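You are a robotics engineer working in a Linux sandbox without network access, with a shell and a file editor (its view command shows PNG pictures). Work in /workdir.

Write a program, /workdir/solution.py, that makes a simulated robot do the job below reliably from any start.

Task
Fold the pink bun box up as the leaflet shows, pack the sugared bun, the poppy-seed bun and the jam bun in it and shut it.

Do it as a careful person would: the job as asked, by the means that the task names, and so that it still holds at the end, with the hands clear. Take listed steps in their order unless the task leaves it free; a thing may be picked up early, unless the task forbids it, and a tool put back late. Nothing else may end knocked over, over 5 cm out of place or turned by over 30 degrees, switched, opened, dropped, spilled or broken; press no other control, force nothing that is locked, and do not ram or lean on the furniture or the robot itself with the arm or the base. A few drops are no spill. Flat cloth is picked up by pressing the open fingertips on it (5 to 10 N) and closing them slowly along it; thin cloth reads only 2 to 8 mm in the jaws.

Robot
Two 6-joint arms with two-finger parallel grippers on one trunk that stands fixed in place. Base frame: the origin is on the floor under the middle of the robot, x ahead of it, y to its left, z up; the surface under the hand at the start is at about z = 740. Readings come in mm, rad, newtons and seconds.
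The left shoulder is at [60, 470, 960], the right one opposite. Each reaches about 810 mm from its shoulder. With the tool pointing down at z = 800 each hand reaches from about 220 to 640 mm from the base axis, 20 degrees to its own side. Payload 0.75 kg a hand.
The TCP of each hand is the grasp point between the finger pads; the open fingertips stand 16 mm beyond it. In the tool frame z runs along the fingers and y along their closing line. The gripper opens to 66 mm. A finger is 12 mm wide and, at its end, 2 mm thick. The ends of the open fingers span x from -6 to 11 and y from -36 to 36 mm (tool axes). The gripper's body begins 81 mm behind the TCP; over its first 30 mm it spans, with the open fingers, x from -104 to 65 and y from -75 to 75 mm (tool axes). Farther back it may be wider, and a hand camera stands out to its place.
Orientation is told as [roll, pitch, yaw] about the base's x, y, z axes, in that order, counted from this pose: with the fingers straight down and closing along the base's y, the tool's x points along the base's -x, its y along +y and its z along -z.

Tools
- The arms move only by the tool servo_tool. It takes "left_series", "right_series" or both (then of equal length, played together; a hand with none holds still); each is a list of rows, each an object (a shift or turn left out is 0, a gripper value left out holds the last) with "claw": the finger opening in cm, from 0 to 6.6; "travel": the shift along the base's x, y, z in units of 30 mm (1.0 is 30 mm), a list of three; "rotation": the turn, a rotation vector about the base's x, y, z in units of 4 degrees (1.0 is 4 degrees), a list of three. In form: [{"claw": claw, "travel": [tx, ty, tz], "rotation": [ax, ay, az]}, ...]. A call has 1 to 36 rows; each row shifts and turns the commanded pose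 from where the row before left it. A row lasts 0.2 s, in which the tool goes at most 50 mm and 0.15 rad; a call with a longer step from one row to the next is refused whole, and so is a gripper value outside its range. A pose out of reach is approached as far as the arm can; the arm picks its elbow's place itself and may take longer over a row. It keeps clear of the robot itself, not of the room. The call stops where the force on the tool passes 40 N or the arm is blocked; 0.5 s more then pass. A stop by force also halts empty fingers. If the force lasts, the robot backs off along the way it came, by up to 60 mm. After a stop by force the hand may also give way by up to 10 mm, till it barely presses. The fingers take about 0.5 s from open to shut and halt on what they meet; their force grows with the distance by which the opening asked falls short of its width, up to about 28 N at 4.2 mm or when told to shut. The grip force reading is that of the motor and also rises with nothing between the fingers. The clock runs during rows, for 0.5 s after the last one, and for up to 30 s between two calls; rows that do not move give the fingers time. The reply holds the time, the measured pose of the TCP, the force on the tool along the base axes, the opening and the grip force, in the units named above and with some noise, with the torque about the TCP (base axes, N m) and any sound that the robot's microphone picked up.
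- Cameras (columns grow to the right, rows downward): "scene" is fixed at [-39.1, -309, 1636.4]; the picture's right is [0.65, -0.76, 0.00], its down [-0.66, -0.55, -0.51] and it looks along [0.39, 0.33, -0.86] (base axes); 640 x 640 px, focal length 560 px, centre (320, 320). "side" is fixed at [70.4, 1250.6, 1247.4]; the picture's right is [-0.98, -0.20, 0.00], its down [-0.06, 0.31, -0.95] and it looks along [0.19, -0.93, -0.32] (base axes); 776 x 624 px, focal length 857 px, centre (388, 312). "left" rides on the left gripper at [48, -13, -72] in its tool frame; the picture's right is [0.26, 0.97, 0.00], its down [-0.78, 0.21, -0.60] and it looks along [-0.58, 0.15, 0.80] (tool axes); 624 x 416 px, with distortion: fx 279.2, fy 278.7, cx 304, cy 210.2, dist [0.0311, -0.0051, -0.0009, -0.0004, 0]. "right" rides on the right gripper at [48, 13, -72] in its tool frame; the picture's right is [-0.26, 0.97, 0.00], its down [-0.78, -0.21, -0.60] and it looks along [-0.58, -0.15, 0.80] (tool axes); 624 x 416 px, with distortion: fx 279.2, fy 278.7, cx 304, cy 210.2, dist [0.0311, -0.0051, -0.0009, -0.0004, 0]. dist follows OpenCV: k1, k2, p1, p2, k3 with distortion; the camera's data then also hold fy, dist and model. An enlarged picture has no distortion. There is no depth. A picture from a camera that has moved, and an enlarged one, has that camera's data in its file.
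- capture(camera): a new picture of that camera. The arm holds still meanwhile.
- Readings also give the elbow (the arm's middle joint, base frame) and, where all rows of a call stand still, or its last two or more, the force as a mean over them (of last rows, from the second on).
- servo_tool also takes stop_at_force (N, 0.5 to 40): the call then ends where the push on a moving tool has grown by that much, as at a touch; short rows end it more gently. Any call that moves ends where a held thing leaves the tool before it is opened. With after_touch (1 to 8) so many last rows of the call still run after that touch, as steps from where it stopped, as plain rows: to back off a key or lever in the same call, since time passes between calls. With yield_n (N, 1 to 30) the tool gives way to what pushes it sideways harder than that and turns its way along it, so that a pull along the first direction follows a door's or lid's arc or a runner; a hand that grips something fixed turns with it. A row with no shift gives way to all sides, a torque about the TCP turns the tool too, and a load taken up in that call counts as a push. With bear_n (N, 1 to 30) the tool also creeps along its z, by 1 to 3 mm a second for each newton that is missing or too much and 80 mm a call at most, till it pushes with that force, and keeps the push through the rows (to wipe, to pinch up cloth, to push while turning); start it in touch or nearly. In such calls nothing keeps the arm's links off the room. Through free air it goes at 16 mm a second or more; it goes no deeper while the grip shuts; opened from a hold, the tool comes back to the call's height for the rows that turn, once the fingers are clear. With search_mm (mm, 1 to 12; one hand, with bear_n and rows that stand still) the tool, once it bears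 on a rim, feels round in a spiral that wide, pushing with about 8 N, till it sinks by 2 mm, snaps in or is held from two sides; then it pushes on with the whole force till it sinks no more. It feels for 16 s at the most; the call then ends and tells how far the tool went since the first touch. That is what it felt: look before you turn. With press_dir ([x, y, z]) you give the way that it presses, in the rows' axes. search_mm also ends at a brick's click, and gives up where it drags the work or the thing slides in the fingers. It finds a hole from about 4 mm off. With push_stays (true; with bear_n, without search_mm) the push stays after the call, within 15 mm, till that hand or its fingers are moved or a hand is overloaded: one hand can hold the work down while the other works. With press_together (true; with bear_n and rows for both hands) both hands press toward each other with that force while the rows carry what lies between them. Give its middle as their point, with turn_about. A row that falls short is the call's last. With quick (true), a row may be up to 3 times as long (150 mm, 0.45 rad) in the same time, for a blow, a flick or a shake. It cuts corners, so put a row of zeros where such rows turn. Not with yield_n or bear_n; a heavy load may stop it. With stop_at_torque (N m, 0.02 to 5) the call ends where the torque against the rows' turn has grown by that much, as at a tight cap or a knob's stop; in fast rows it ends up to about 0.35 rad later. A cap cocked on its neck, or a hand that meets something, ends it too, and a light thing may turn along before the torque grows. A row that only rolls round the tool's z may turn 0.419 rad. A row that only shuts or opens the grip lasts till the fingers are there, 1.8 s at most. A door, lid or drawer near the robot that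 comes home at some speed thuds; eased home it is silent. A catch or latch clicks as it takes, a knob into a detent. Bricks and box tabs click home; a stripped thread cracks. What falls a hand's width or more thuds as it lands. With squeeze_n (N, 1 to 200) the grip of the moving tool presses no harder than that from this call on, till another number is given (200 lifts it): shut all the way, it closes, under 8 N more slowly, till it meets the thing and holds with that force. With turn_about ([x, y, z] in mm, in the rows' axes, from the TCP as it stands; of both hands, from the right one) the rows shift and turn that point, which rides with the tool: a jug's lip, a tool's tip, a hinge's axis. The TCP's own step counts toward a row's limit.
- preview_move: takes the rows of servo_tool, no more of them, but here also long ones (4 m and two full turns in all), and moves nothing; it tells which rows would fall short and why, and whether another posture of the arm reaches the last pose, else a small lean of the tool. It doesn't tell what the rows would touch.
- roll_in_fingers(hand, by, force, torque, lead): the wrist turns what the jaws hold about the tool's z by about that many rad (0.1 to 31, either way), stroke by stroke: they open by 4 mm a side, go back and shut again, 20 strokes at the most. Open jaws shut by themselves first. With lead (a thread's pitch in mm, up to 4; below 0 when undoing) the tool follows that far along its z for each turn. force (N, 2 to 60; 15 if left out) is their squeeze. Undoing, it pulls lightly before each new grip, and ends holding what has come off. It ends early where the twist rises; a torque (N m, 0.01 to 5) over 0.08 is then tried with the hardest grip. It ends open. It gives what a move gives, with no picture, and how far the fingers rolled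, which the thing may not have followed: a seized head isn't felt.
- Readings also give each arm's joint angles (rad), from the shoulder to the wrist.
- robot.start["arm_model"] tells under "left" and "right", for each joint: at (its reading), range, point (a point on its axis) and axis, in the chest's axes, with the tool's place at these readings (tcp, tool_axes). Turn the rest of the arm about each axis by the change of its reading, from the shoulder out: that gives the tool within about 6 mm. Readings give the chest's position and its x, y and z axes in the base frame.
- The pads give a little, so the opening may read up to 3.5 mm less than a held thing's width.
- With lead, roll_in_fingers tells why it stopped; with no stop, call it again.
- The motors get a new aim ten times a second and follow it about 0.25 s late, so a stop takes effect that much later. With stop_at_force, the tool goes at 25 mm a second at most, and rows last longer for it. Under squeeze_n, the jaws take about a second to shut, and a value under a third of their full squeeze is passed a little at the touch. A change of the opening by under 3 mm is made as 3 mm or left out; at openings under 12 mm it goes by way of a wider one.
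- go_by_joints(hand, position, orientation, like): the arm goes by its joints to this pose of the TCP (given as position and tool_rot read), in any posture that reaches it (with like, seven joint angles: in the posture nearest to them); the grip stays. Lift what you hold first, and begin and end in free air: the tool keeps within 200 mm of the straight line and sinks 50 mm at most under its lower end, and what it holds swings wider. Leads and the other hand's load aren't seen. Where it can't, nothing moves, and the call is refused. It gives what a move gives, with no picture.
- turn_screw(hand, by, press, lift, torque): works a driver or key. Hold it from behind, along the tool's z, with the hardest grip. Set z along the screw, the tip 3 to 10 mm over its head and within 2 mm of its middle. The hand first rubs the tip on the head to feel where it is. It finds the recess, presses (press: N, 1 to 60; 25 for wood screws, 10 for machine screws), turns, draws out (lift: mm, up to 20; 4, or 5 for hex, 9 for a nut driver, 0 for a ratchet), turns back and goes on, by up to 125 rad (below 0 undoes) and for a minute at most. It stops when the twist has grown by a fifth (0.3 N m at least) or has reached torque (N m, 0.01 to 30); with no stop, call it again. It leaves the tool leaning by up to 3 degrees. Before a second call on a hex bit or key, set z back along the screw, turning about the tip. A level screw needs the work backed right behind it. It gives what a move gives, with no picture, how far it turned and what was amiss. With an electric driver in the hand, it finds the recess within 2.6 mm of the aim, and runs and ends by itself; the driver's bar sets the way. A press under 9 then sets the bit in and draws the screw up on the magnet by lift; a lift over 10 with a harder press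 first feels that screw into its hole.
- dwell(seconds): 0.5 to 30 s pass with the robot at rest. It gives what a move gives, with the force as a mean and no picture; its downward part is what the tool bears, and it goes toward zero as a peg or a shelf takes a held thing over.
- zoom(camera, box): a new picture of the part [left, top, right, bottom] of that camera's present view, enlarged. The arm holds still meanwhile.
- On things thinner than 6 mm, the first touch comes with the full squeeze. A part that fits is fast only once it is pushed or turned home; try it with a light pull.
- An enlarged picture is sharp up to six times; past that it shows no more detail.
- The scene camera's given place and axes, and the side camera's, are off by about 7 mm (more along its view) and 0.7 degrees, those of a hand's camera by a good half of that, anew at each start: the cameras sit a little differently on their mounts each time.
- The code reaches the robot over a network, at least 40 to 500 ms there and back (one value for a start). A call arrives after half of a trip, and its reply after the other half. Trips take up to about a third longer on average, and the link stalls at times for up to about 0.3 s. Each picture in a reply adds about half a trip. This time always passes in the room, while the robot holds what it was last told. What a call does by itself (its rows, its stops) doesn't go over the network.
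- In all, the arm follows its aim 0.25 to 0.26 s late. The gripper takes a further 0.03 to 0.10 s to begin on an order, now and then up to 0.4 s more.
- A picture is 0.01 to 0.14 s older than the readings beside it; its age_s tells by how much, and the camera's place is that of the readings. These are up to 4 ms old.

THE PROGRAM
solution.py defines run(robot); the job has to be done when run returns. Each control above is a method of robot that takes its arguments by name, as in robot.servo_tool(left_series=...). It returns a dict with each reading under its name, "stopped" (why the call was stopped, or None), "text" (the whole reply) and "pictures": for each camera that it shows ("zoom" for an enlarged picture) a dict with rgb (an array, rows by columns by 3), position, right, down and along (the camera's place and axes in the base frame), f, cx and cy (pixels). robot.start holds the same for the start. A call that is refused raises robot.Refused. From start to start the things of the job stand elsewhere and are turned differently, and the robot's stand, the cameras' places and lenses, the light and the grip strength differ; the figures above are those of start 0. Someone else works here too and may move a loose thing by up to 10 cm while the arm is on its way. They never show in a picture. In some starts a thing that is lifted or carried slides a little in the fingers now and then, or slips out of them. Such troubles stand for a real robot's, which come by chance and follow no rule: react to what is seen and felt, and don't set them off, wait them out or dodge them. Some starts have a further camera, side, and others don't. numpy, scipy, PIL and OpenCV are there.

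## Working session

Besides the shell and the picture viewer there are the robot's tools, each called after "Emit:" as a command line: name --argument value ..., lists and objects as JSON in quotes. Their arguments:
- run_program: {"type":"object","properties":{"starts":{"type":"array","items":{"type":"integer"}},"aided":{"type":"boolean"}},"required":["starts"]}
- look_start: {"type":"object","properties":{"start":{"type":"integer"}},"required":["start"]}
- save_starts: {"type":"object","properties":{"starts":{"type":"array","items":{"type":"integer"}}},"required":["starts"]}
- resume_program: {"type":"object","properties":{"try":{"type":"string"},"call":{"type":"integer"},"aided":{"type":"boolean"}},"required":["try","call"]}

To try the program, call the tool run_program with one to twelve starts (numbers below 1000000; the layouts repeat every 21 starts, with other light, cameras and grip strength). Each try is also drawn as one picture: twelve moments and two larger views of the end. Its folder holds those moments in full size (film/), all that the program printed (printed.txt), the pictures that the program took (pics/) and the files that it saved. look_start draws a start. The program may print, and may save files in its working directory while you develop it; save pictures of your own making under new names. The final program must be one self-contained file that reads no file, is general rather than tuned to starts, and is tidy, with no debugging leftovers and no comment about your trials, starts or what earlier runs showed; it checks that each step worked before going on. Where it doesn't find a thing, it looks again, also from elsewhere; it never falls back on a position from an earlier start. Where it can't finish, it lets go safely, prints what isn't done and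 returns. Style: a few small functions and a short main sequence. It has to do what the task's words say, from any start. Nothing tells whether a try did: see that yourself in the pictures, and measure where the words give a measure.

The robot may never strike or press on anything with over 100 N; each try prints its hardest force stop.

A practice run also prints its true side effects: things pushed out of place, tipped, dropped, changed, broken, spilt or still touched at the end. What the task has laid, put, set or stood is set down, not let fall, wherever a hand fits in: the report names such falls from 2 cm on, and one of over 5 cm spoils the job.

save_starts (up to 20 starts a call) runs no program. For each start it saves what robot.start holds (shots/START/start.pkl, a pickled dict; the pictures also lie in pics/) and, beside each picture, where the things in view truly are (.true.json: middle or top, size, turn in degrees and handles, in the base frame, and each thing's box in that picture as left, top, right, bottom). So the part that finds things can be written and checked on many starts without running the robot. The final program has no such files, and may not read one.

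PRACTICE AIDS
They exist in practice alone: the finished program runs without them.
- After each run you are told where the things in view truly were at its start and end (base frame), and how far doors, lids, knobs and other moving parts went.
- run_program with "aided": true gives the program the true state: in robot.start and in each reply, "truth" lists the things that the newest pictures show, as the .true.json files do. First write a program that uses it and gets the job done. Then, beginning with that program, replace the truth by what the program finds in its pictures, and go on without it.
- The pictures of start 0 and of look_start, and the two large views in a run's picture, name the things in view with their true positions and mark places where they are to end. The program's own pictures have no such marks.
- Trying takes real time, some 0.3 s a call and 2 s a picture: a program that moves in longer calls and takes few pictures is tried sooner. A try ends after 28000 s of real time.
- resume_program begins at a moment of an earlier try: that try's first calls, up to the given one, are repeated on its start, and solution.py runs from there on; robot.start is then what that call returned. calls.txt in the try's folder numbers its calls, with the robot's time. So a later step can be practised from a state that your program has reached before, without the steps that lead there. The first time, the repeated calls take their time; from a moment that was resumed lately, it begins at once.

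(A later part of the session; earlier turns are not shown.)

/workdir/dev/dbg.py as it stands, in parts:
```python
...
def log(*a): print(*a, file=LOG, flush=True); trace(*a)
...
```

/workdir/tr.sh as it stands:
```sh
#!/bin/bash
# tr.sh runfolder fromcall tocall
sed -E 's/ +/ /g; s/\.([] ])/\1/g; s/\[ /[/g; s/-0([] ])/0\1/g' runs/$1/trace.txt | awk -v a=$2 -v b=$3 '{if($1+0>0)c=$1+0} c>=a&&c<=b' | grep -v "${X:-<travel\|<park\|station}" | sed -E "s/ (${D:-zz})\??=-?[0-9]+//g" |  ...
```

Emit:
run_program --starts '[231,233,241,223,224,225,226,228,230,250,255,260]' --aided true

```text
start 231: the program ran to its end; ended at 1598 s after 874 calls; force stops 0; side effects: none; picture: runs/110_start231/film.png
truly, at the start (base frame, mm): pink bun box middle [282.0, 163.0, 741.0], turned -104.0 degrees; sugared bun middle [297.0, -202.0, 762.0], turned 97.0 degrees; pink bun box inside top [286.0, 162.0, 742.0], turned -104.0 degrees; poppy-seed bun middle [381.0, -192.0, 762.0], turned 167.0 degrees; jam bun middle [465.0, -182.0, 762.0], turned -123.0 degrees; pink bun box back wall middle [364.0, 142.0, 741.0], turned to -0.0 degrees (shut 90.0, open 0.0); bun platter middle [381.0, -192.0, 745.0], turned -83.0 degrees; pink bun box right back ear middle [332.0, 19.0, 741.0], turned to 0.0 degrees (shut 90.0, open 0.0); pink bun box front wall middle [200.0, 183.0, 741.0], turned to 0.0 degrees (shut 90.0, open 0.0); pink bun box right outer wall middle [249.0, 30.0, 741.0], turned to -0.0 degrees (shut 90.0, open 0.0); pink bun box lid middle [445.0, 122.0, 741.0], turned to -0.0 degrees (shut 90.0, open 0.0); pink bun box left back ear middle [393.0, 266.0, 741.0], turned to 0.0 degrees (shut 90.0, open 0.0); pink bun box left outer wall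 middle [315.0, 296.0, 741.0], turned to -0.0 degrees (shut 90.0, open 0.0); pink bun box right wall top middle [241.0, -3.0, 741.0], turned to 0.0 degrees (shut 90.0, open 0.0); pink bun box right inner wall middle [233.0, -35.0, 741.0], turned to 0.0 degrees (shut 90.0, open 0.0); pink bun box right front ear middle [171.0, 59.0, 741.0], turned to -0.0 degrees (shut 90.0, open 0.0)
truly, at the end (base frame, mm): pink bun box middle [347.0, 63.0, 741.0], turned -94.0 degrees; sugared bun middle [373.0, 123.0, 754.0], turned 148.0 degrees; pink bun box inside top [351.0, 63.0, 742.0], turned -94.0 degrees; poppy-seed bun middle [362.0, 2.0, 754.0], turned 158.0 degrees; jam bun middle [352.0, 65.0, 754.0], turned -149.0 degrees; checked towel middle [319.0, 622.0, 760.0], its own corners [[288.0, 691.0, 741.0], [412.0, 642.0, 741.0], [434.0, 547.0, 741.0], [216.0, 602.0, 742.0]], 22% lying open
truly, parts that move: pink bun box back wall turns from 90 (shut) to 0 (open) degrees: -0 at the start, -0.1 to 91.2 on the way, 91 at the end; pink bun box right back ear turns from 90 (shut) to 0 (open) degrees: 0 at the start, 0 to 172 on the way, 89.5 at the end; pink bun box front wall turns from 90 (shut) to 0 (open) degrees: 0 at the start, 0 to 148.4 on the way, 89.4 at the end; pink bun box right outer wall turns from 90 (shut) to 0 (open) degrees: -0 at the start, -0.2 to 90.3 on the way, 89.6 at the end; pink bun box lid turns from 90 (shut) to 0 (open) degrees: -0 at the start, -4.3 to 91.2 on the way, 91.2 at the end; pink bun box left back ear turns from 90 (shut) to 0 (open) degrees: 0 at the start, 0 to 168.4 on the way, 89.5 at the end; pink bun box left outer wall turns from 90 (shut) to 0 (open) degrees: -0 at the start, -1.2 to 90.5 on the way, 89.6 at the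 end; pink bun box right wall top turns from 90 (shut) to 0 (open) degrees: 0 at the start, -0.5 to 89.9 on the way, 88 at the end

start 233: the program ran to its end; ended at 1873 s after 951 calls; force stops 0; side effects: none; picture: runs/110_start233/film.png
truly, at the start (base frame, mm): pink bun box middle [312.0, 71.0, 741.0], turned -63.0 degrees; sugared bun middle [445.0, -251.0, 762.0], turned 23.0 degrees; pink bun box inside top [316.0, 72.0, 742.0], turned -63.0 degrees; poppy-seed bun middle [478.0, -330.0, 762.0], turned 93.0 degrees; jam bun middle [511.0, -408.0, 762.0], turned 163.0 degrees; pink bun box front wall middle [237.0, 33.0, 741.0], turned to 0.0 degrees (shut 90.0, open 0.0); pink bun box right front ear middle [295.0, -80.0, 741.0], turned to -0.0 degrees (shut 90.0, open 0.0); pink bun box right outer wall middle [374.0, -52.0, 741.0], turned to -0.0 degrees (shut 90.0, open 0.0); pink bun box right wall top middle [389.0, -82.0, 741.0], turned to 0.0 degrees (shut 90.0, open 0.0); pink bun box back wall middle [388.0, 109.0, 741.0], turned to -0.0 degrees (shut 90.0, open 0.0); pink bun box right back ear middle [443.0, -6.0, 741.0], turned to 0.0 degrees (shut 90.0, open 0.0); bun platter middle [478.0, -330.0, 745.0], turned -157.0 degrees; pink bun box right inner wall middle [404.0, -111.0, 741.0], turned to 0.0 degrees (shut 90.0, open 0.0); pink bun box left front ear middle [181.0, 147.0, 741.0], turned to -0.0 degrees (shut 90.0, open 0.0); pink bun box left outer wall middle [251.0, 193.0, 741.0], turned to -0.0 degrees (shut 90.0, open 0.0); pink bun box left back ear middle [329.0, 221.0, 741.0], turned to 0.0 degrees (shut 90.0, open 0.0)
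truly, at the end (base frame, mm): pink bun box middle [355.0, 52.0, 741.0], turned -98.0 degrees; sugared bun middle [384.0, 110.0, 754.0], turned 10.0 degrees; pink bun box inside top [359.0, 51.0, 742.0], turned -98.0 degrees; poppy-seed bun middle [367.0, -9.0, 754.0], turned 95.0 degrees; jam bun middle [357.0, 53.0, 754.0], turned 172.0 degrees
truly, parts that move: pink bun box front wall turns from 90 (shut) to 0 (open) degrees: 0 at the start, 0 to 150.2 on the way, 89.3 at the end; pink bun box right front ear turns from 90 (shut) to 0 (open) degrees: -0 at the start, -27.7 to 169.2 on the way, 89.5 at the end; pink bun box right outer wall turns from 90 (shut) to 0 (open) degrees: -0 at the start, -0.1 to 90.4 on the way, 89.6 at the end; pink bun box right wall top turns from 90 (shut) to 0 (open) degrees: 0 at the start, 0 to 90.8 on the way, 88.7 at the end; pink bun box back wall turns from 90 (shut) to 0 (open) degrees: -0 at the start, -0.2 to 91.2 on the way, 91.1 at the end; pink bun box right back ear turns from 90 (shut) to 0 (open) degrees: 0 at the start, 0 to 171.6 on the way, 89.5 at the end; pink bun box right inner wall turns from 90 (shut) to 0 (open) degrees: 0 at the start, -0.4 to 155.8 on the way, 90.6 at the end; pink bun box left front ear turns from 90 (shut) to 0 (open) degrees: -0 at the start, -27.7 to 171.9 on the way, 89.5 at the end

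start 241: the program ran to its end; ended at 1792 s after 905 calls; force stops 0; side effects: none; picture: runs/110_start241/film.png
truly, at the start (base frame, mm): pink bun box middle [320.0, 189.0, 741.0], turned -112.0 degrees; sugared bun middle [425.0, -267.0, 762.0], turned -126.0 degrees; pink bun box inside top [324.0, 188.0, 742.0], turned -112.0 degrees; poppy-seed bun middle [357.0, -216.0, 762.0], turned -57.0 degrees; jam bun middle [289.0, -165.0, 762.0], turned 14.0 degrees; pink bun box back wall middle [399.0, 157.0, 741.0], turned to -0.0 degrees (shut 90.0, open 0.0); pink bun box right outer wall middle [269.0, 62.0, 741.0], turned to -0.0 degrees (shut 90.0, open 0.0); pink bun box front wall middle [242.0, 221.0, 741.0], turned to 0.0 degrees (shut 90.0, open 0.0); pink bun box right back ear middle [349.0, 40.0, 741.0], turned to 0.0 degrees (shut 90.0, open 0.0); pink bun box right front ear middle [196.0, 102.0, 741.0], turned to -0.0 degrees (shut 90.0, open 0.0); pink bun box right wall top middle [256.0, 31.0, 741.0], turned to 0.0 degrees (shut 90.0, open 0.0); pink bun box lid middle [476.0, 126.0, 741.0], turned to -0.0 degrees (shut 90.0, open 0.0); pink bun box right inner wall middle [244.0, 1.0, 741.0], turned to 0.0 degrees (shut 90.0, open 0.0); pink bun box right lid wing middle [432.0, 14.0, 741.0], turned to 0.0 degrees (shut 90.0, open 0.0); pink bun box left outer wall middle [372.0, 316.0, 741.0], turned to -0.0 degrees (shut 90.0, open 0.0); pink bun box left back ear middle [445.0, 276.0, 741.0], turned to 0.0 degrees (shut 90.0, open 0.0)
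truly, at the end (base frame, mm): pink bun box middle [346.0, 53.0, 741.0], turned -98.0 degrees; sugared bun middle [377.0, 110.0, 754.0], turned -135.0 degrees; pink bun box inside top [350.0, 52.0, 742.0], turned -98.0 degrees; poppy-seed bun middle [356.0, -10.0, 754.0], turned -68.0 degrees; jam bun middle [349.0, 52.0, 754.0], turned 65.0 degrees; checked towel middle [319.0, 622.0, 760.0], its own corners [[289.0, 691.0, 741.0], [413.0, 641.0, 741.0], [435.0, 547.0, 741.0], [216.0, 602.0, 742.0]], 22% lying open
truly, parts that move: pink bun box back wall turns from 90 (shut) to 0 (open) degrees: -0 at the start, -0.2 to 91.2 on the way, 91.2 at the end; pink bun box right outer wall turns from 90 (shut) to 0 (open) degrees: -0 at the start, -0.2 to 90.5 on the way, 89.6 at the end; pink bun box front wall turns from 90 (shut) to 0 (open) degrees: 0 at the start, 0 to 150.6 on the way, 89.2 at the end; pink bun box right back ear turns from 90 (shut) to 0 (open) degrees: 0 at the start, 0 to 170.6 on the way, 89.5 at the end; pink bun box right front ear turns from 90 (shut) to 0 (open) degrees: -0 at the start, -28.3 to 171.3 on the way, 89.5 at the end; pink bun box right wall top turns from 90 (shut) to 0 (open) degrees: 0 at the start, -2.1 to 92.1 on the way, 90.3 at the end; pink bun box lid turns from 90 (shut) to 0 (open) degrees: -0 at the start, -5.3 to 91.1 on the way, 91.1 at the end; pink bun box right inner wall turns from 90 (shut) to 0 (open) degrees: 0 at the start, -0.4 to 155.9 on the way, 89 at the end

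start 223: the program ran to its end; ended at 1616 s after 843 calls; force stops 0; side effects: none; picture: runs/110_start223/film.png
truly, at the start (base frame, mm): pink bun box middle [340.0, 68.0, 741.0], turned -75.0 degrees; sugared bun middle [526.0, -277.0, 762.0], turned -173.0 degrees; pink bun box inside top [344.0, 69.0, 742.0], turned -75.0 degrees; poppy-seed bun middle [515.0, -193.0, 762.0], turned -103.0 degrees; jam bun middle [504.0, -109.0, 762.0], turned -33.0 degrees; pink bun box front wall middle [259.0, 46.0, 741.0], turned to 0.0 degrees (shut 90.0, open 0.0); pink bun box left front ear middle [227.0, 169.0, 741.0], turned to -0.0 degrees (shut 90.0, open 0.0); pink bun box right front ear middle [293.0, -76.0, 741.0], turned to -0.0 degrees (shut 90.0, open 0.0); pink bun box back wall middle [422.0, 90.0, 741.0], turned to -0.0 degrees (shut 90.0, open 0.0); pink bun box left outer wall middle [304.0, 200.0, 741.0], turned to -0.0 degrees (shut 90.0, open 0.0); pink bun box right outer wall middle [376.0, -64.0, 741.0], turned to -0.0 degrees (shut 90.0, open 0.0); pink bun box left wall top middle [296.0, 233.0, 741.0], turned to 0.0 degrees (shut 90.0, open 0.0); pink bun box right inner wall middle [393.0, -128.0, 741.0], turned to 0.0 degrees (shut 90.0, open 0.0); pink bun box left back ear middle [387.0, 212.0, 741.0], turned to 0.0 degrees (shut 90.0, open 0.0); pink bun box right wall top middle [385.0, -96.0, 741.0], turned to 0.0 degrees (shut 90.0, open 0.0); pink bun box right back ear middle [453.0, -33.0, 741.0], turned to 0.0 degrees (shut 90.0, open 0.0)
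truly, at the end (base frame, mm): pink bun box middle [359.0, 46.0, 741.0], turned -101.0 degrees; sugared bun middle [390.0, 100.0, 754.0], turned -128.0 degrees; pink bun box inside top [363.0, 46.0, 742.0], turned -101.0 degrees; poppy-seed bun middle [365.0, -13.0, 754.0], turned -116.0 degrees; jam bun middle [359.0, 47.0, 754.0], turned -62.0 degrees
truly, parts that move: pink bun box front wall turns from 90 (shut) to 0 (open) degrees: 0 at the start, 0 to 151 on the way, 89.4 at the end; pink bun box left front ear turns from 90 (shut) to 0 (open) degrees: -0 at the start, -30.2 to 171 on the way, 89.5 at the end; pink bun box right front ear turns from 90 (shut) to 0 (open) degrees: -0 at the start, -30.2 to 169.8 on the way, 89.5 at the end; pink bun box back wall turns from 90 (shut) to 0 (open) degrees: -0 at the start, -0.1 to 91.2 on the way, 91 at the end; pink bun box left outer wall turns from 90 (shut) to 0 (open) degrees: -0 at the start, -0.5 to 90.6 on the way, 89.6 at the end; pink bun box right outer wall turns from 90 (shut) to 0 (open) degrees: -0 at the start, -0.2 to 90.4 on the way, 89.6 at the end; pink bun box left wall top turns from 90 (shut) to 0 (open) degrees: 0 at the start, -0.2 to 87.7 on the way, 86.2 at the end; pink bun box right inner wall turns from 90 (shut) to 0 (open) degrees: 0 at the start, -0.7 to 156 on the way, 88.8 at the end

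start 224: the program ran to its end; ended at 1505 s after 813 calls; force stops 0; side effects: none; picture: runs/110_start224/film.png
truly, at the start (base frame, mm): pink bun box middle [319.0, 96.0, 741.0], turned -82.0 degrees; sugared bun middle [524.0, -184.0, 762.0], turned 21.0 degrees; pink bun box inside top [323.0, 96.0, 742.0], turned -82.0 degrees; poppy-seed bun middle [554.0, -263.0, 762.0], turned 91.0 degrees; jam bun middle [584.0, -342.0, 762.0], turned 161.0 degrees; pink bun box back wall middle [402.0, 108.0, 741.0], turned to -0.0 degrees (shut 90.0, open 0.0); pink bun box front wall middle [235.0, 84.0, 741.0], turned to 0.0 degrees (shut 90.0, open 0.0); pink bun box right outer wall middle [338.0, -40.0, 741.0], turned to -0.0 degrees (shut 90.0, open 0.0); pink bun box right back ear middle [418.0, -18.0, 741.0], turned to 0.0 degrees (shut 90.0, open 0.0); pink bun box lid middle [485.0, 119.0, 741.0], turned to -0.0 degrees (shut 90.0, open 0.0); pink bun box left outer wall middle [299.0, 232.0, 741.0], turned to -0.0 degrees (shut 90.0, open 0.0); pink bun box left back ear middle [383.0, 233.0, 741.0], turned to 0.0 degrees (shut 90.0, open 0.0); pink bun box right front ear middle [254.0, -41.0, 741.0], turned to -0.0 degrees (shut 90.0, open 0.0); bun platter middle [554.0, -263.0, 745.0], turned -159.0 degrees; pink bun box right wall top middle [342.0, -73.0, 741.0], turned to 0.0 degrees (shut 90.0, open 0.0); pink bun box left front ear middle [219.0, 210.0, 741.0], turned to -0.0 degrees (shut 90.0, open 0.0)
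truly, at the end (base frame, mm): pink bun box middle [355.0, 55.0, 741.0], turned -99.0 degrees; sugared bun middle [382.0, 110.0, 754.0], turned 7.0 degrees; pink bun box inside top [358.0, 55.0, 742.0], turned -99.0 degrees; poppy-seed bun middle [367.0, -5.0, 754.0], turned 79.0 degrees; jam bun middle [356.0, 56.0, 754.0], turned 146.0 degrees
truly, parts that move: pink bun box back wall turns from 90 (shut) to 0 (open) degrees: -0 at the start, -0.2 to 91.2 on the way, 91.2 at the end; pink bun box front wall turns from 90 (shut) to 0 (open) degrees: 0 at the start, 0 to 148.7 on the way, 89.2 at the end; pink bun box right outer wall turns from 90 (shut) to 0 (open) degrees: -0 at the start, -0.2 to 90.4 on the way, 89.6 at the end; pink bun box right back ear turns from 90 (shut) to 0 (open) degrees: 0 at the start, 0 to 170.8 on the way, 89.5 at the end; pink bun box lid turns from 90 (shut) to 0 (open) degrees: -0 at the start, -4 to 91.1 on the way, 91.1 at the end; pink bun box left outer wall turns from 90 (shut) to 0 (open) degrees: -0 at the start, -0.3 to 90.5 on the way, 89.6 at the end; pink bun box left back ear turns from 90 (shut) to 0 (open) degrees: 0 at the start, 0 to 165.7 on the way, 89.5 at the end; pink bun box right front ear turns from 90 (shut) to 0 (open) degrees: -0 at the start, -26.6 to 171.1 on the way, 89.5 at the end

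start 225: the program ran to its end; ended at 1653 s after 876 calls; force stops 0; side effects: none; picture: runs/110_start225/film.png
truly, at the start (base frame, mm): pink bun box middle [352.0, 149.0, 741.0], turned -66.0 degrees; sugared bun middle [440.0, -178.0, 762.0], turned -62.0 degrees; pink bun box inside top [356.0, 150.0, 742.0], turned -66.0 degrees; poppy-seed bun middle [365.0, -217.0, 762.0], turned 8.0 degrees; jam bun middle [289.0, -256.0, 762.0], turned 78.0 degrees; bun platter middle [365.0, -217.0, 745.0], turned 118.0 degrees; pink bun box front wall middle [275.0, 115.0, 741.0], turned to 0.0 degrees (shut 90.0, open 0.0); pink bun box right outer wall middle [407.0, 23.0, 741.0], turned to -0.0 degrees (shut 90.0, open 0.0); pink bun box right front ear middle [327.0, -1.0, 741.0], turned to -0.0 degrees (shut 90.0, open 0.0); pink bun box right wall top middle [420.0, -7.0, 741.0], turned to 0.0 degrees (shut 90.0, open 0.0); pink bun box back wall middle [430.0, 182.0, 741.0], turned to -0.0 degrees (shut 90.0, open 0.0); pink bun box right back ear middle [479.0, 65.0, 741.0], turned to 0.0 degrees (shut 90.0, open 0.0); pink bun box right inner wall middle [434.0, -38.0, 741.0], turned to 0.0 degrees (shut 90.0, open 0.0); pink bun box left front ear middle [226.0, 232.0, 741.0], turned to -0.0 degrees (shut 90.0, open 0.0); pink bun box left outer wall middle [298.0, 274.0, 741.0], turned to -0.0 degrees (shut 90.0, open 0.0); pink bun box lid middle [506.0, 216.0, 741.0], turned to -0.0 degrees (shut 90.0, open 0.0)
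truly, at the end (base frame, mm): pink bun box middle [362.0, 58.0, 741.0], turned -94.0 degrees; sugared bun middle [388.0, 115.0, 754.0], turned -83.0 degrees; pink bun box inside top [366.0, 57.0, 742.0], turned -94.0 degrees; poppy-seed bun middle [378.0, -2.0, 754.0], turned -2.0 degrees; jam bun middle [368.0, 57.0, 754.0], turned 151.0 degrees
truly, parts that move: pink bun box front wall turns from 90 (shut) to 0 (open) degrees: 0 at the start, 0 to 150.1 on the way, 89.2 at the end; pink bun box right outer wall turns from 90 (shut) to 0 (open) degrees: -0 at the start, -0.2 to 90.3 on the way, 89.6 at the end; pink bun box right front ear turns from 90 (shut) to 0 (open) degrees: -0 at the start, -27.7 to 170.5 on the way, 89.5 at the end; pink bun box right wall top turns from 90 (shut) to 0 (open) degrees: 0 at the start, -0.5 to 91.6 on the way, 89.9 at the end; pink bun box back wall turns from 90 (shut) to 0 (open) degrees: -0 at the start, -0.2 to 91.2 on the way, 91.2 at the end; pink bun box right back ear turns from 90 (shut) to 0 (open) degrees: 0 at the start, 0 to 168.2 on the way, 89.5 at the end; pink bun box right inner wall turns from 90 (shut) to 0 (open) degrees: 0 at the start, -0.5 to 155.9 on the way, 89.4 at the end; pink bun box left front ear turns from 90 (shut) to 0 (open) degrees: -0 at the start, -27.7 to 172 on the way, 89.5 at the end

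start 226: the program ran to its end; ended at 1879 s after 923 calls; force stops 0; side effects: none; picture: runs/110_start226/film.png
truly, at the start (base frame, mm): pink bun box middle [273.0, 157.0, 741.0], turned -74.0 degrees; sugared bun middle [449.0, -291.0, 762.0], turned 157.0 degrees; pink bun box inside top [277.0, 158.0, 742.0], turned -74.0 degrees; poppy-seed bun middle [483.0, -213.0, 762.0], turned -133.0 degrees; jam bun middle [517.0, -135.0, 762.0], turned -63.0 degrees; bun platter middle [483.0, -213.0, 745.0], turned -23.0 degrees; pink bun box back wall middle [355.0, 179.0, 741.0], turned to -0.0 degrees (shut 90.0, open 0.0); pink bun box right inner wall middle [328.0, -39.0, 741.0], turned to 0.0 degrees (shut 90.0, open 0.0); pink bun box right back ear middle [387.0, 57.0, 741.0], turned to 0.0 degrees (shut 90.0, open 0.0); pink bun box right outer wall middle [310.0, 25.0, 741.0], turned to -0.0 degrees (shut 90.0, open 0.0); pink bun box lid middle [435.0, 202.0, 741.0], turned to -0.0 degrees (shut 90.0, open 0.0); pink bun box right wall top middle [319.0, -7.0, 741.0], turned to 0.0 degrees (shut 90.0, open 0.0); pink bun box front wall middle [192.0, 134.0, 741.0], turned to 0.0 degrees (shut 90.0, open 0.0); pink bun box right lid wing middle [468.0, 86.0, 741.0], turned to 0.0 degrees (shut 90.0, open 0.0); pink bun box right front ear middle [227.0, 12.0, 741.0], turned to -0.0 degrees (shut 90.0, open 0.0); pink bun box left back ear middle [319.0, 301.0, 741.0], turned to 0.0 degrees (shut 90.0, open 0.0)
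truly, at the end (base frame, mm): pink bun box middle [353.0, 46.0, 741.0], turned -98.0 degrees; sugared bun middle [380.0, 106.0, 754.0], turned 146.0 degrees; pink bun box inside top [357.0, 45.0, 742.0], turned -98.0 degrees; poppy-seed bun middle [363.0, -13.0, 754.0], turned -145.0 degrees; jam bun middle [356.0, 48.0, 754.0], turned -84.0 degrees; checked towel middle [319.0, 572.0, 760.0], its own corners [[289.0, 641.0, 741.0], [413.0, 591.0, 741.0], [435.0, 497.0, 741.0], [216.0, 552.0, 742.0]], 22% lying open
truly, parts that move: pink bun box back wall turns from 90 (shut) to 0 (open) degrees: -0 at the start, -0.1 to 91.2 on the way, 91.2 at the end; pink bun box right inner wall turns from 90 (shut) to 0 (open) degrees: 0 at the start, -0.4 to 155.7 on the way, 86.4 at the end; pink bun box right back ear turns from 90 (shut) to 0 (open) degrees: 0 at the start, 0 to 168.5 on the way, 89.5 at the end; pink bun box right outer wall turns from 90 (shut) to 0 (open) degrees: -0 at the start, -0.2 to 90.5 on the way, 89.6 at the end; pink bun box lid turns from 90 (shut) to 0 (open) degrees: -0 at the start, -5.6 to 91.1 on the way, 91 at the end; pink bun box right wall top turns from 90 (shut) to 0 (open) degrees: 0 at the start, -0.4 to 94.5 on the way, 92.9 at the end; pink bun box front wall turns from 90 (shut) to 0 (open) degrees: 0 at the start, 0 to 148.3 on the way, 89.2 at the end; pink bun box right lid wing turns from 90 (shut) to 0 (open) degrees: 0 at the start, 0 to 172 on the way, 103.2 at the end

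start 228: the program ran to its end; ended at 1618 s after 899 calls; force stops 0; side effects: none; picture: runs/110_start228/film.png
truly, at the start (base frame, mm): pink bun box middle [386.0, 114.0, 741.0], turned -123.0 degrees; sugared bun middle [573.0, -300.0, 762.0], turned -127.0 degrees; pink bun box inside top [390.0, 112.0, 742.0], turned -123.0 degrees; poppy-seed bun middle [505.0, -249.0, 762.0], turned -57.0 degrees; jam bun middle [436.0, -199.0, 762.0], turned 13.0 degrees; pink bun box back wall middle [458.0, 69.0, 741.0], turned to -0.0 degrees (shut 90.0, open 0.0); pink bun box front wall middle [316.0, 160.0, 741.0], turned to 0.0 degrees (shut 90.0, open 0.0); pink bun box left outer wall middle [460.0, 230.0, 741.0], turned to -0.0 degrees (shut 90.0, open 0.0); pink bun box left back ear middle [525.0, 177.0, 741.0], turned to 0.0 degrees (shut 90.0, open 0.0); pink bun box right outer wall middle [313.0, -1.0, 741.0], turned to -0.0 degrees (shut 90.0, open 0.0); pink bun box right back ear middle [388.0, -37.0, 741.0], turned to 0.0 degrees (shut 90.0, open 0.0); pink bun box lid middle [528.0, 24.0, 741.0], turned to -0.0 degrees (shut 90.0, open 0.0); pink bun box left front ear middle [385.0, 266.0, 741.0], turned to -0.0 degrees (shut 90.0, open 0.0); pink bun box right front ear middle [248.0, 52.0, 741.0], turned to -0.0 degrees (shut 90.0, open 0.0); pink bun box left wall top middle [478.0, 258.0, 741.0], turned to 0.0 degrees (shut 90.0, open 0.0); pink bun box right wall top middle [295.0, -29.0, 741.0], turned to 0.0 degrees (shut 90.0, open 0.0)
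truly, at the end (base frame, mm): pink bun box middle [357.0, 52.0, 741.0], turned -95.0 degrees; sugared bun middle [383.0, 109.0, 754.0], turned -122.0 degrees; pink bun box inside top [361.0, 52.0, 742.0], turned -95.0 degrees; poppy-seed bun middle [370.0, -10.0, 754.0], turned -66.0 degrees; jam bun middle [356.0, 50.0, 754.0], turned 2.0 degrees
truly, parts that move: pink bun box back wall turns from 90 (shut) to 0 (open) degrees: -0 at the start, -0.1 to 91.2 on the way, 91.1 at the end; pink bun box front wall turns from 90 (shut) to 0 (open) degrees: 0 at the start, 0 to 148.5 on the way, 89.3 at the end; pink bun box left outer wall turns from 90 (shut) to 0 (open) degrees: -0 at the start, -0.3 to 90.6 on the way, 89.6 at the end; pink bun box left back ear turns from 90 (shut) to 0 (open) degrees: 0 at the start, 0 to 166.2 on the way, 89.5 at the end; pink bun box right outer wall turns from 90 (shut) to 0 (open) degrees: -0 at the start, -0.2 to 90.4 on the way, 89.6 at the end; pink bun box right back ear turns from 90 (shut) to 0 (open) degrees: 0 at the start, 0 to 171.4 on the way, 89.5 at the end; pink bun box lid turns from 90 (shut) to 0 (open) degrees: -0 at the start, -4.1 to 91.2 on the way, 91.2 at the end; pink bun box left front ear turns from 90 (shut) to 0 (open) degrees: -0 at the start, -25.4 to 170.5 on the way, 89.5 at the end

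start 230: the program ran to its end; ended at 1840 s after 912 calls; force stops 0; side effects: none; picture: runs/110_start230/film.png
truly, at the start (base frame, mm): pink bun box middle [344.0, 169.0, 741.0], turned -115.0 degrees; sugared bun middle [554.0, -178.0, 762.0], turned -34.0 degrees; pink bun box inside top [348.0, 167.0, 742.0], turned -115.0 degrees; poppy-seed bun middle [507.0, -249.0, 762.0], turned 36.0 degrees; jam bun middle [460.0, -320.0, 762.0], turned 106.0 degrees; pink bun box front wall middle [268.0, 204.0, 741.0], turned to 0.0 degrees (shut 90.0, open 0.0); pink bun box back wall middle [421.0, 133.0, 741.0], turned to -0.0 degrees (shut 90.0, open 0.0); pink bun box right outer wall middle [287.0, 44.0, 741.0], turned to -0.0 degrees (shut 90.0, open 0.0); pink bun box right front ear middle [216.0, 88.0, 741.0], turned to -0.0 degrees (shut 90.0, open 0.0); pink bun box right back ear middle [366.0, 19.0, 741.0], turned to 0.0 degrees (shut 90.0, open 0.0); pink bun box right wall top middle [273.0, 14.0, 741.0], turned to 0.0 degrees (shut 90.0, open 0.0); pink bun box right inner wall middle [259.0, -16.0, 741.0], turned to 0.0 degrees (shut 90.0, open 0.0); pink bun box left outer wall middle [402.0, 293.0, 741.0], turned to -0.0 degrees (shut 90.0, open 0.0); pink bun box lid middle [497.0, 98.0, 741.0], turned to -0.0 degrees (shut 90.0, open 0.0); pink bun box left front ear middle [322.0, 319.0, 741.0], turned to -0.0 degrees (shut 90.0, open 0.0); pink bun box left back ear middle [473.0, 249.0, 741.0], turned to 0.0 degrees (shut 90.0, open 0.0)
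truly, at the end (base frame, mm): pink bun box middle [347.0, 54.0, 741.0], turned -95.0 degrees; sugared bun middle [374.0, 112.0, 754.0], turned -60.0 degrees; pink bun box inside top [351.0, 54.0, 742.0], turned -95.0 degrees; poppy-seed bun middle [361.0, -6.0, 754.0], turned 11.0 degrees; jam bun middle [348.0, 54.0, 754.0], turned 95.0 degrees; checked towel middle [319.0, 572.0, 760.0], its own corners [[289.0, 641.0, 741.0], [413.0, 591.0, 741.0], [435.0, 497.0, 741.0], [216.0, 552.0, 742.0]], 22% lying open
truly, parts that move: pink bun box front wall turns from 90 (shut) to 0 (open) degrees: 0 at the start, 0 to 148.8 on the way, 89.2 at the end; pink bun box back wall turns from 90 (shut) to 0 (open) degrees: -0 at the start, -0.2 to 91.2 on the way, 91.2 at the end; pink bun box right outer wall turns from 90 (shut) to 0 (open) degrees: -0 at the start, -0.2 to 90.4 on the way, 89.6 at the end; pink bun box right front ear turns from 90 (shut) to 0 (open) degrees: -0 at the start, -26.3 to 170.7 on the way, 89.5 at the end; pink bun box right back ear turns from 90 (shut) to 0 (open) degrees: 0 at the start, 0 to 172 on the way, 89.5 at the end; pink bun box right wall top turns from 90 (shut) to 0 (open) degrees: 0 at the start, 0 to 91 on the way, 89.5 at the end; pink bun box right inner wall turns from 90 (shut) to 0 (open) degrees: 0 at the start, -0.5 to 155.9 on the way, 89.8 at the end; pink bun box left outer wall turns from 90 (shut) to 0 (open) degrees: -0 at the start, -0.3 to 90.5 on the way, 89.6 at the end

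start 250: the program ran to its end; ended at 1745 s after 824 calls; force stops 1, the hardest at 40 N; side effects: none; picture: runs/110_start250/film.png
truly, at the start (base frame, mm): pink bun box middle [432.0, 194.0, 741.0], turned -78.0 degrees; sugared bun middle [607.0, -232.0, 762.0], turned 172.0 degrees; pink bun box inside top [436.0, 195.0, 742.0], turned -78.0 degrees; poppy-seed bun middle [619.0, -148.0, 762.0], turned -118.0 degrees; jam bun middle [631.0, -64.0, 762.0], turned -48.0 degrees; pink bun box front wall middle [349.0, 176.0, 741.0], turned to 0.0 degrees (shut 90.0, open 0.0); pink bun box left front ear middle [324.0, 301.0, 741.0], turned to -0.0 degrees (shut 90.0, open 0.0); pink bun box left outer wall middle [403.0, 328.0, 741.0], turned to -0.0 degrees (shut 90.0, open 0.0); pink bun box left wall top middle [396.0, 360.0, 741.0], turned to 0.0 degrees (shut 90.0, open 0.0); pink bun box back wall middle [514.0, 212.0, 741.0], turned to -0.0 degrees (shut 90.0, open 0.0); pink bun box right front ear middle [377.0, 52.0, 741.0], turned to -0.0 degrees (shut 90.0, open 0.0); pink bun box left back ear middle [486.0, 335.0, 741.0], turned to 0.0 degrees (shut 90.0, open 0.0); pink bun box left inner wall middle [389.0, 392.0, 741.0], turned to 0.0 degrees (shut 90.0, open 0.0); pink bun box right outer wall middle [461.0, 60.0, 741.0], turned to -0.0 degrees (shut 90.0, open 0.0); pink bun box right wall top middle [468.0, 27.0, 741.0], turned to 0.0 degrees (shut 90.0, open 0.0); pink bun box right back ear middle [539.0, 87.0, 741.0], turned to 0.0 degrees (shut 90.0, open 0.0)
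truly, at the end (base frame, mm): pink bun box middle [357.0, 52.0, 741.0], turned -100.0 degrees; sugared bun middle [383.0, 111.0, 754.0], turned 157.0 degrees; pink bun box inside top [361.0, 52.0, 742.0], turned -100.0 degrees; poppy-seed bun middle [363.0, -8.0, 754.0], turned -133.0 degrees; jam bun middle [353.0, 56.0, 754.0], turned -81.0 degrees
truly, parts that move: pink bun box front wall turns from 90 (shut) to 0 (open) degrees: 0 at the start, 0 to 149.8 on the way, 89.2 at the end; pink bun box left front ear turns from 90 (shut) to 0 (open) degrees: -0 at the start, -27.7 to 171.8 on the way, 89.5 at the end; pink bun box left outer wall turns from 90 (shut) to 0 (open) degrees: -0 at the start, -0.3 to 90.6 on the way, 89.6 at the end; pink bun box left wall top turns from 90 (shut) to 0 (open) degrees: 0 at the start, -0.1 to 87.6 on the way, 86 at the end; pink bun box back wall turns from 90 (shut) to 0 (open) degrees: -0 at the start, -0.2 to 91.2 on the way, 91.2 at the end; pink bun box right front ear turns from 90 (shut) to 0 (open) degrees: -0 at the start, -27.7 to 171.6 on the way, 89.5 at the end; pink bun box left back ear turns from 90 (shut) to 0 (open) degrees: 0 at the start, 0 to 168.3 on the way, 89.6 at the end; pink bun box left inner wall turns from 90 (shut) to 0 (open) degrees: 0 at the start, -0.2 to 155.7 on the way, 93 at the end

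start 255: the program ran to its end; ended at 1846 s after 968 calls; force stops 0; side effects: none; picture: runs/110_start255/film.png
truly, at the start (base frame, mm): pink bun box middle [382.0, 265.0, 741.0], turned -87.0 degrees; sugared bun middle [379.0, -98.0, 762.0], turned 72.0 degrees; pink bun box inside top [386.0, 265.0, 742.0], turned -87.0 degrees; poppy-seed bun middle [460.0, -124.0, 762.0], turned 142.0 degrees; jam bun middle [541.0, -149.0, 762.0], turned -148.0 degrees; pink bun box back wall middle [466.0, 269.0, 741.0], turned to -0.0 degrees (shut 90.0, open 0.0); pink bun box lid middle [550.0, 273.0, 741.0], turned to -0.0 degrees (shut 90.0, open 0.0); pink bun box left back ear middle [459.0, 396.0, 741.0], turned to 0.0 degrees (shut 90.0, open 0.0); pink bun box left lid wing middle [545.0, 394.0, 741.0], turned to 0.0 degrees (shut 90.0, open 0.0); pink bun box left outer wall middle [375.0, 402.0, 741.0], turned to -0.0 degrees (shut 90.0, open 0.0); bun platter middle [460.0, -124.0, 745.0], turned -108.0 degrees; pink bun box right back ear middle [471.0, 142.0, 741.0], turned to 0.0 degrees (shut 90.0, open 0.0); pink bun box tuck flap middle [630.0, 277.0, 741.0], turned to -0.0 degrees (shut 90.0, open 0.0); pink bun box left wall top middle [374.0, 435.0, 741.0], turned to 0.0 degrees (shut 90.0, open 0.0); pink bun box right lid wing middle [556.0, 152.0, 741.0], turned to 0.0 degrees (shut 90.0, open 0.0); pink bun box front wall middle [298.0, 261.0, 741.0], turned to 0.0 degrees (shut 90.0, open 0.0)
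truly, at the end (base frame, mm): pink bun box middle [357.0, 63.0, 741.0], turned -96.0 degrees; sugared bun middle [386.0, 124.0, 754.0], turned 63.0 degrees; pink bun box inside top [361.0, 62.0, 742.0], turned -96.0 degrees; poppy-seed bun middle [375.0, -1.0, 754.0], turned 132.0 degrees; jam bun middle [359.0, 64.0, 754.0], turned -149.0 degrees; checked towel middle [369.0, 672.0, 760.0], its own corners [[339.0, 741.0, 741.0], [463.0, 691.0, 741.0], [485.0, 597.0, 741.0], [266.0, 652.0, 742.0]], 22% lying open
truly, parts that move: pink bun box back wall turns from 90 (shut) to 0 (open) degrees: -0 at the start, -0.2 to 91.2 on the way, 91.2 at the end; pink bun box lid turns from 90 (shut) to 0 (open) degrees: -0 at the start, -4.7 to 91 on the way, 91 at the end; pink bun box left back ear turns from 90 (shut) to 0 (open) degrees: 0 at the start, 0 to 165.8 on the way, 89.5 at the end; pink bun box left lid wing turns from 90 (shut) to 0 (open) degrees: 0 at the start, 0 to 166.4 on the way, 96.1 at the end; pink bun box left outer wall turns from 90 (shut) to 0 (open) degrees: -0 at the start, -1.3 to 90.4 on the way, 89.6 at the end; pink bun box right back ear turns from 90 (shut) to 0 (open) degrees: 0 at the start, 0 to 171.4 on the way, 89.5 at the end; pink bun box tuck flap turns from 90 (shut) to 0 (open) degrees: -0 at the start, -0 to 112 on the way, 88.6 at the end; pink bun box left wall top turns from 90 (shut) to 0 (open) degrees: 0 at the start, 0 to 87.9 on the way, 84.6 at the end

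start 260: the program ran to its end; ended at 1731 s after 875 calls; force stops 0; side effects: none; picture: runs/110_start260/film.png
truly, at the start (base frame, mm): pink bun box middle [264.0, 301.0, 741.0], turned -71.0 degrees; sugared bun middle [503.0, -137.0, 762.0], turned -79.0 degrees; pink bun box inside top [268.0, 302.0, 742.0], turned -71.0 degrees; poppy-seed bun middle [419.0, -153.0, 762.0], turned -9.0 degrees; jam bun middle [336.0, -170.0, 762.0], turned 61.0 degrees; pink bun box lid middle [423.0, 356.0, 741.0], turned to -0.0 degrees (shut 90.0, open 0.0); pink bun box right lid wing middle [464.0, 243.0, 741.0], turned to 0.0 degrees (shut 90.0, open 0.0); pink bun box back wall middle [344.0, 329.0, 741.0], turned to -0.0 degrees (shut 90.0, open 0.0); pink bun box tuck flap middle [499.0, 383.0, 741.0], turned to -0.0 degrees (shut 90.0, open 0.0); pink bun box right back ear middle [385.0, 208.0, 741.0], turned to 0.0 degrees (shut 90.0, open 0.0); pink bun box left lid wing middle [384.0, 471.0, 741.0], turned to 0.0 degrees (shut 90.0, open 0.0); pink bun box right outer wall middle [310.0, 171.0, 741.0], turned to -0.0 degrees (shut 90.0, open 0.0); pink bun box right wall top middle [321.0, 140.0, 741.0], turned to 0.0 degrees (shut 90.0, open 0.0); pink bun box left back ear middle [301.0, 448.0, 741.0], turned to 0.0 degrees (shut 90.0, open 0.0); pink bun box right inner wall middle [332.0, 109.0, 741.0], turned to 0.0 degrees (shut 90.0, open 0.0); bun platter middle [419.0, -153.0, 745.0], turned 101.0 degrees
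truly, at the end (base frame, mm): pink bun box middle [347.0, 72.0, 741.0], turned -100.0 degrees; sugared bun middle [377.0, 128.0, 754.0], turned -95.0 degrees; pink bun box inside top [351.0, 71.0, 742.0], turned -100.0 degrees; poppy-seed bun middle [351.0, 11.0, 754.0], turned -52.0 degrees; jam bun middle [346.0, 72.0, 754.0], turned 48.0 degrees; checked towel middle [319.0, 672.0, 760.0], its own corners [[289.0, 741.0, 741.0], [413.0, 691.0, 741.0], [435.0, 597.0, 741.0], [216.0, 652.0, 742.0]], 22% lying open
truly, parts that move: pink bun box lid turns from 90 (shut) to 0 (open) degrees: -0 at the start, -5.1 to 91.3 on the way, 91.3 at the end; pink bun box right lid wing turns from 90 (shut) to 0 (open) degrees: 0 at the start, 0 to 172 on the way, 102.6 at the end; pink bun box back wall turns from 90 (shut) to 0 (open) degrees: -0 at the start, -0.1 to 91.2 on the way, 91 at the end; pink bun box tuck flap turns from 90 (shut) to 0 (open) degrees: -0 at the start, -0 to 111.9 on the way, 88.3 at the end; pink bun box right back ear turns from 90 (shut) to 0 (open) degrees: 0 at the start, 0 to 170.2 on the way, 89.5 at the end; pink bun box left lid wing turns from 90 (shut) to 0 (open) degrees: 0 at the start, 0 to 168.9 on the way, 98.2 at the end; pink bun box right outer wall turns from 90 (shut) to 0 (open) degrees: -0 at the start, -0.1 to 90.4 on the way, 89.6 at the end; pink bun box right wall top turns from 90 (shut) to 0 (open) degrees: 0 at the start, -0.7 to 91 on the way, 89.3 at the end
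```

```bash
cd /workdir; cat > sm.sh <<'E'
#!/bin/bash
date; for r in runs/$1_*; do echo "== $r $(grep -c '^OK' $r/log.txt) $(grep '^OK' $r/log.txt | tail -1 | sed 's/.*|//') misses $(grep -c 'look<' $r/log.txt)"; grep "TROUBLE\|STOP\|FAILED\|MOVED\|FAULT\|Error\|GAVE" $r/log.txt | grep -v "held thing left" | cut -c1-${W:-150}; done
python3 - $1 <<'P'
import glob, collections, sys
D=collections.defaultdict(list)
for f in glob.glob(f'runs/{sys.argv[1]}_*/margins.txt'):
    for l in open(f):
        k,w,n,a,b,c,call=l.split(); D[k,w,n].append((float(a),float(b),float(c),f.split('/')[1][9:],call))
for key,v in sorted(D.items()):
    m=[min(v,key=lambda r:r[i]) for i in range(3)]
    if m[0][0]<(8 if key[0]=='rows' else 4) or m[2][2]<2:
        print(*key,len(v),'| reach',m[0][0],m[0][3:],'| stand',m[2][2],m[2][3:])
P
E
chmod +x sm.sh; ./sm.sh $(ls runs | tail -1 | cut -c1-3)
```

```text
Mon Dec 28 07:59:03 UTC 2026
== runs/110_start223 15  err[-1.  3. -0.]  misses 3
== runs/110_start224 15  err[ 1. -1.  0.]  misses 2
== runs/110_start225 15  err[-4. -1. -1.]  misses 3
== runs/110_start226 15  err[ 3.  1. -0.]  misses 1
  TROUBLE 805 REFUSED it found no way there; nothing moved | [343.  43. 742.] -2 t1 front=90 back=89 lid=-6 lbe=90 lfe?=90 lo=90 lt=87 li=92 rbe?=90 r
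== runs/110_start228 15  err[-4.  4. -0.]  misses 0
== runs/110_start230 15  err[ 1.  1. -0.]  misses 1
== runs/110_start231 15  err[ 7. -2. -0.]  misses 2
== runs/110_start233 15  err[1. 3. 0.]  misses 4
  TROUBLE 836 REFUSED it found no way there; nothing moved | [345.  46. 742.] -1 t1 front=90 back=89 lid=-5 lbe=90 lfe=90 lo=90 lt=93 li=86 rbe?=90 rf
== runs/110_start241 15  err[ 5. -1. -0.]  misses 2
== runs/110_start250 15  err[-5.  2. -0.]  misses 2
  STOP 166 row 11 (left hand): the force on the tool passed its limit at 40 N (the reading [-2.  0.  3.] [ 0. -1.  1.]
== runs/110_start255 15  err[-6.  1.  1.]  misses 1
== runs/110_start260 15  err[ 3. -1.  0.]  misses 4
first choose_grasp<pack_bun right 36 | reach 3.0 ('260', '689') | stand 11.0 ('255', '690')
first sweep_over<fold_back_ear right 12 | reach 0.0 ('255', '308') | stand 141.0 ('224', '292')
rows move<lead_tuck_in<shut_lid right 204 | reach 174.0 ('260', '831') | stand -10.0 ('260', '855')
rows move<let_go<park right 157 | reach 24.0 ('260', '265') | stand -11.0 ('225', '871')
rows move<rise<station right 459 | reach 10.0 ('226', '37') | stand -11.0 ('225', '872')
```

```bash
cd /workdir; X=zzz W=120 ./tr.sh 110_start226 796 812; X=zzz W=120 ./tr.sh 110_start233 829 838; grep -l "no way there" runs/*/log.txt | tr '\n' ' '; grep -h "no way there" runs/*/log.txt | cut -c1-130 | tail -12
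```

```text
 798 settle<travel<travel l tip[56 168 170] off[-1 0 1] F[-1 0 0] w50.1 | [345 46 741] -2 t0 front=90 back=89 lbe=90 lfe
 799 look<locate<approach<fold_wings left True 78 / 111 s3 err[2 2 0] rt-4
 800 settle<fold_wings<shut_lid l tip[57 84 156] off[0 0 1] F[1 1 0] w39.9 | [345 46 741] -2 t0 front=90 back=89 lbe=90 
 801 settle<fold_wings<shut_lid l tip[57 84 155] off[0 0 0] F[0 1 -1] w39.9 | [345 46 741] -2 t0 front=90 back=89 lbe=90
 802 grip<clamp<fold_wings<shut_lid l tip[57 84 155] off[0 0 0] F[0 1 0] w0.9 | [345 46 741] -2 t0 front=90 back=89 lbe=
 803 fold_wings<shut_lid l tip[66 82 154] off[0 -2 0] F[1 -1 5] w0.9 | [343 43 742] -2 t1 front=90 back=89 lid=-6 lbe=90
 TROUBLE 805 REFUSED it found no way there; nothing moved | [343 43 742] -2 t1 front=90 back=89 lid=-6 lbe=90 lfe?=90 lo
 808 let_go<park<withdraw l tip[66 82 154] off[-1 -2 0] F[-2 0 0] w0.9 | [343 44 742] -2 t1 front=90 back=89 lid=-5 lbe=
 809 grip<let_go<park<withdraw l tip[66 82 154] off[-1 -2 0] F[-1 0 0] w33.9 | [343 44 741] -2 t0 front=90 back=89 lbe=9
 810 let_go<park<withdraw l tip[69 171 169] off[0 -1 0] F[0 0 -1] w33.9 | [343 44 741] -2 t0 front=90 back=89 lbe=90 lfe
 811 rise<station<park l tip[69 171 252] off[0 -1 0] F[1 1 -1] w66.0 | [343 44 741] -2 t0 front=90 back=89 lbe=90 lfe?=9
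 829 look<locate<approach<fold_wings left True 96 / 109 s2 err[1 5 0] li+4
 830 settle<fold_wings<shut_lid l tip[58 85 155] off[1 1 0] F[0 0 -1] w40.0 | [346 47 741] -1 t0 front=90 back=89 lbe=90
 831 settle<fold_wings<shut_lid l tip[58 85 155] off[2 1 1] F[-1 0 1] w40.0 | [346 47 741] -1 t0 front=90 back=89 lbe=90
 832 settle<fold_wings<shut_lid l tip[56 84 154] off[0 0 0] F[2 -1 0] w40.0 | [346 47 741] -1 t0 front=90 back=89 lbe=90
 833 grip<clamp<fold_wings<shut_lid l tip[56 84 155] off[-1 0 0] F[0 0 0] w0.8 | [346 47 741] -1 t0 front=90 back=89 lbe
 834 fold_wings<shut_lid l tip[66 83 154] off[0 -1 0] F[3 0 4] w0.8 | [345 46 742] -1 t1 front=90 back=89 lid=-5 lbe=90 
 TROUBLE 836 REFUSED it found no way there; nothing moved | [345 46 742] -1 t1 front=90 back=89 lid=-5 lbe=90 lfe=90 lo=
runs/098_start177/log.txt runs/102_start185/log.txt runs/110_start226/log.txt runs/110_start233/log.txt   TROUBLE 1042 REFUSED it found no way there; nothing moved | [353.  52. 743.] 1 t2 front=90 back=89 lid=-4 lbe?=90 lfe?=90 lo?=90
  TROUBLE 1115 REFUSED it found no way there; nothing moved | [351.  49. 744.] 1 t3 front=90 back=89 lid=-3 lbe?=90 lfe?=90 lo?=90
  TROUBLE 901 REFUSED it found no way there; nothing moved | [337.  80. 741.] 1 t0 front=89 back=91 lid=91 tuck=89 lw?=97 lbe?=90 
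  TROUBLE 805 REFUSED it found no way there; nothing moved | [343.  43. 742.] -2 t1 front=90 back=89 lid=-6 lbe=90 lfe?=90 lo=90 l
  TROUBLE 836 REFUSED it found no way there; nothing moved | [345.  46. 742.] -1 t1 front=90 back=89 lid=-5 lbe=90 lfe=90 lo=90 lt
```

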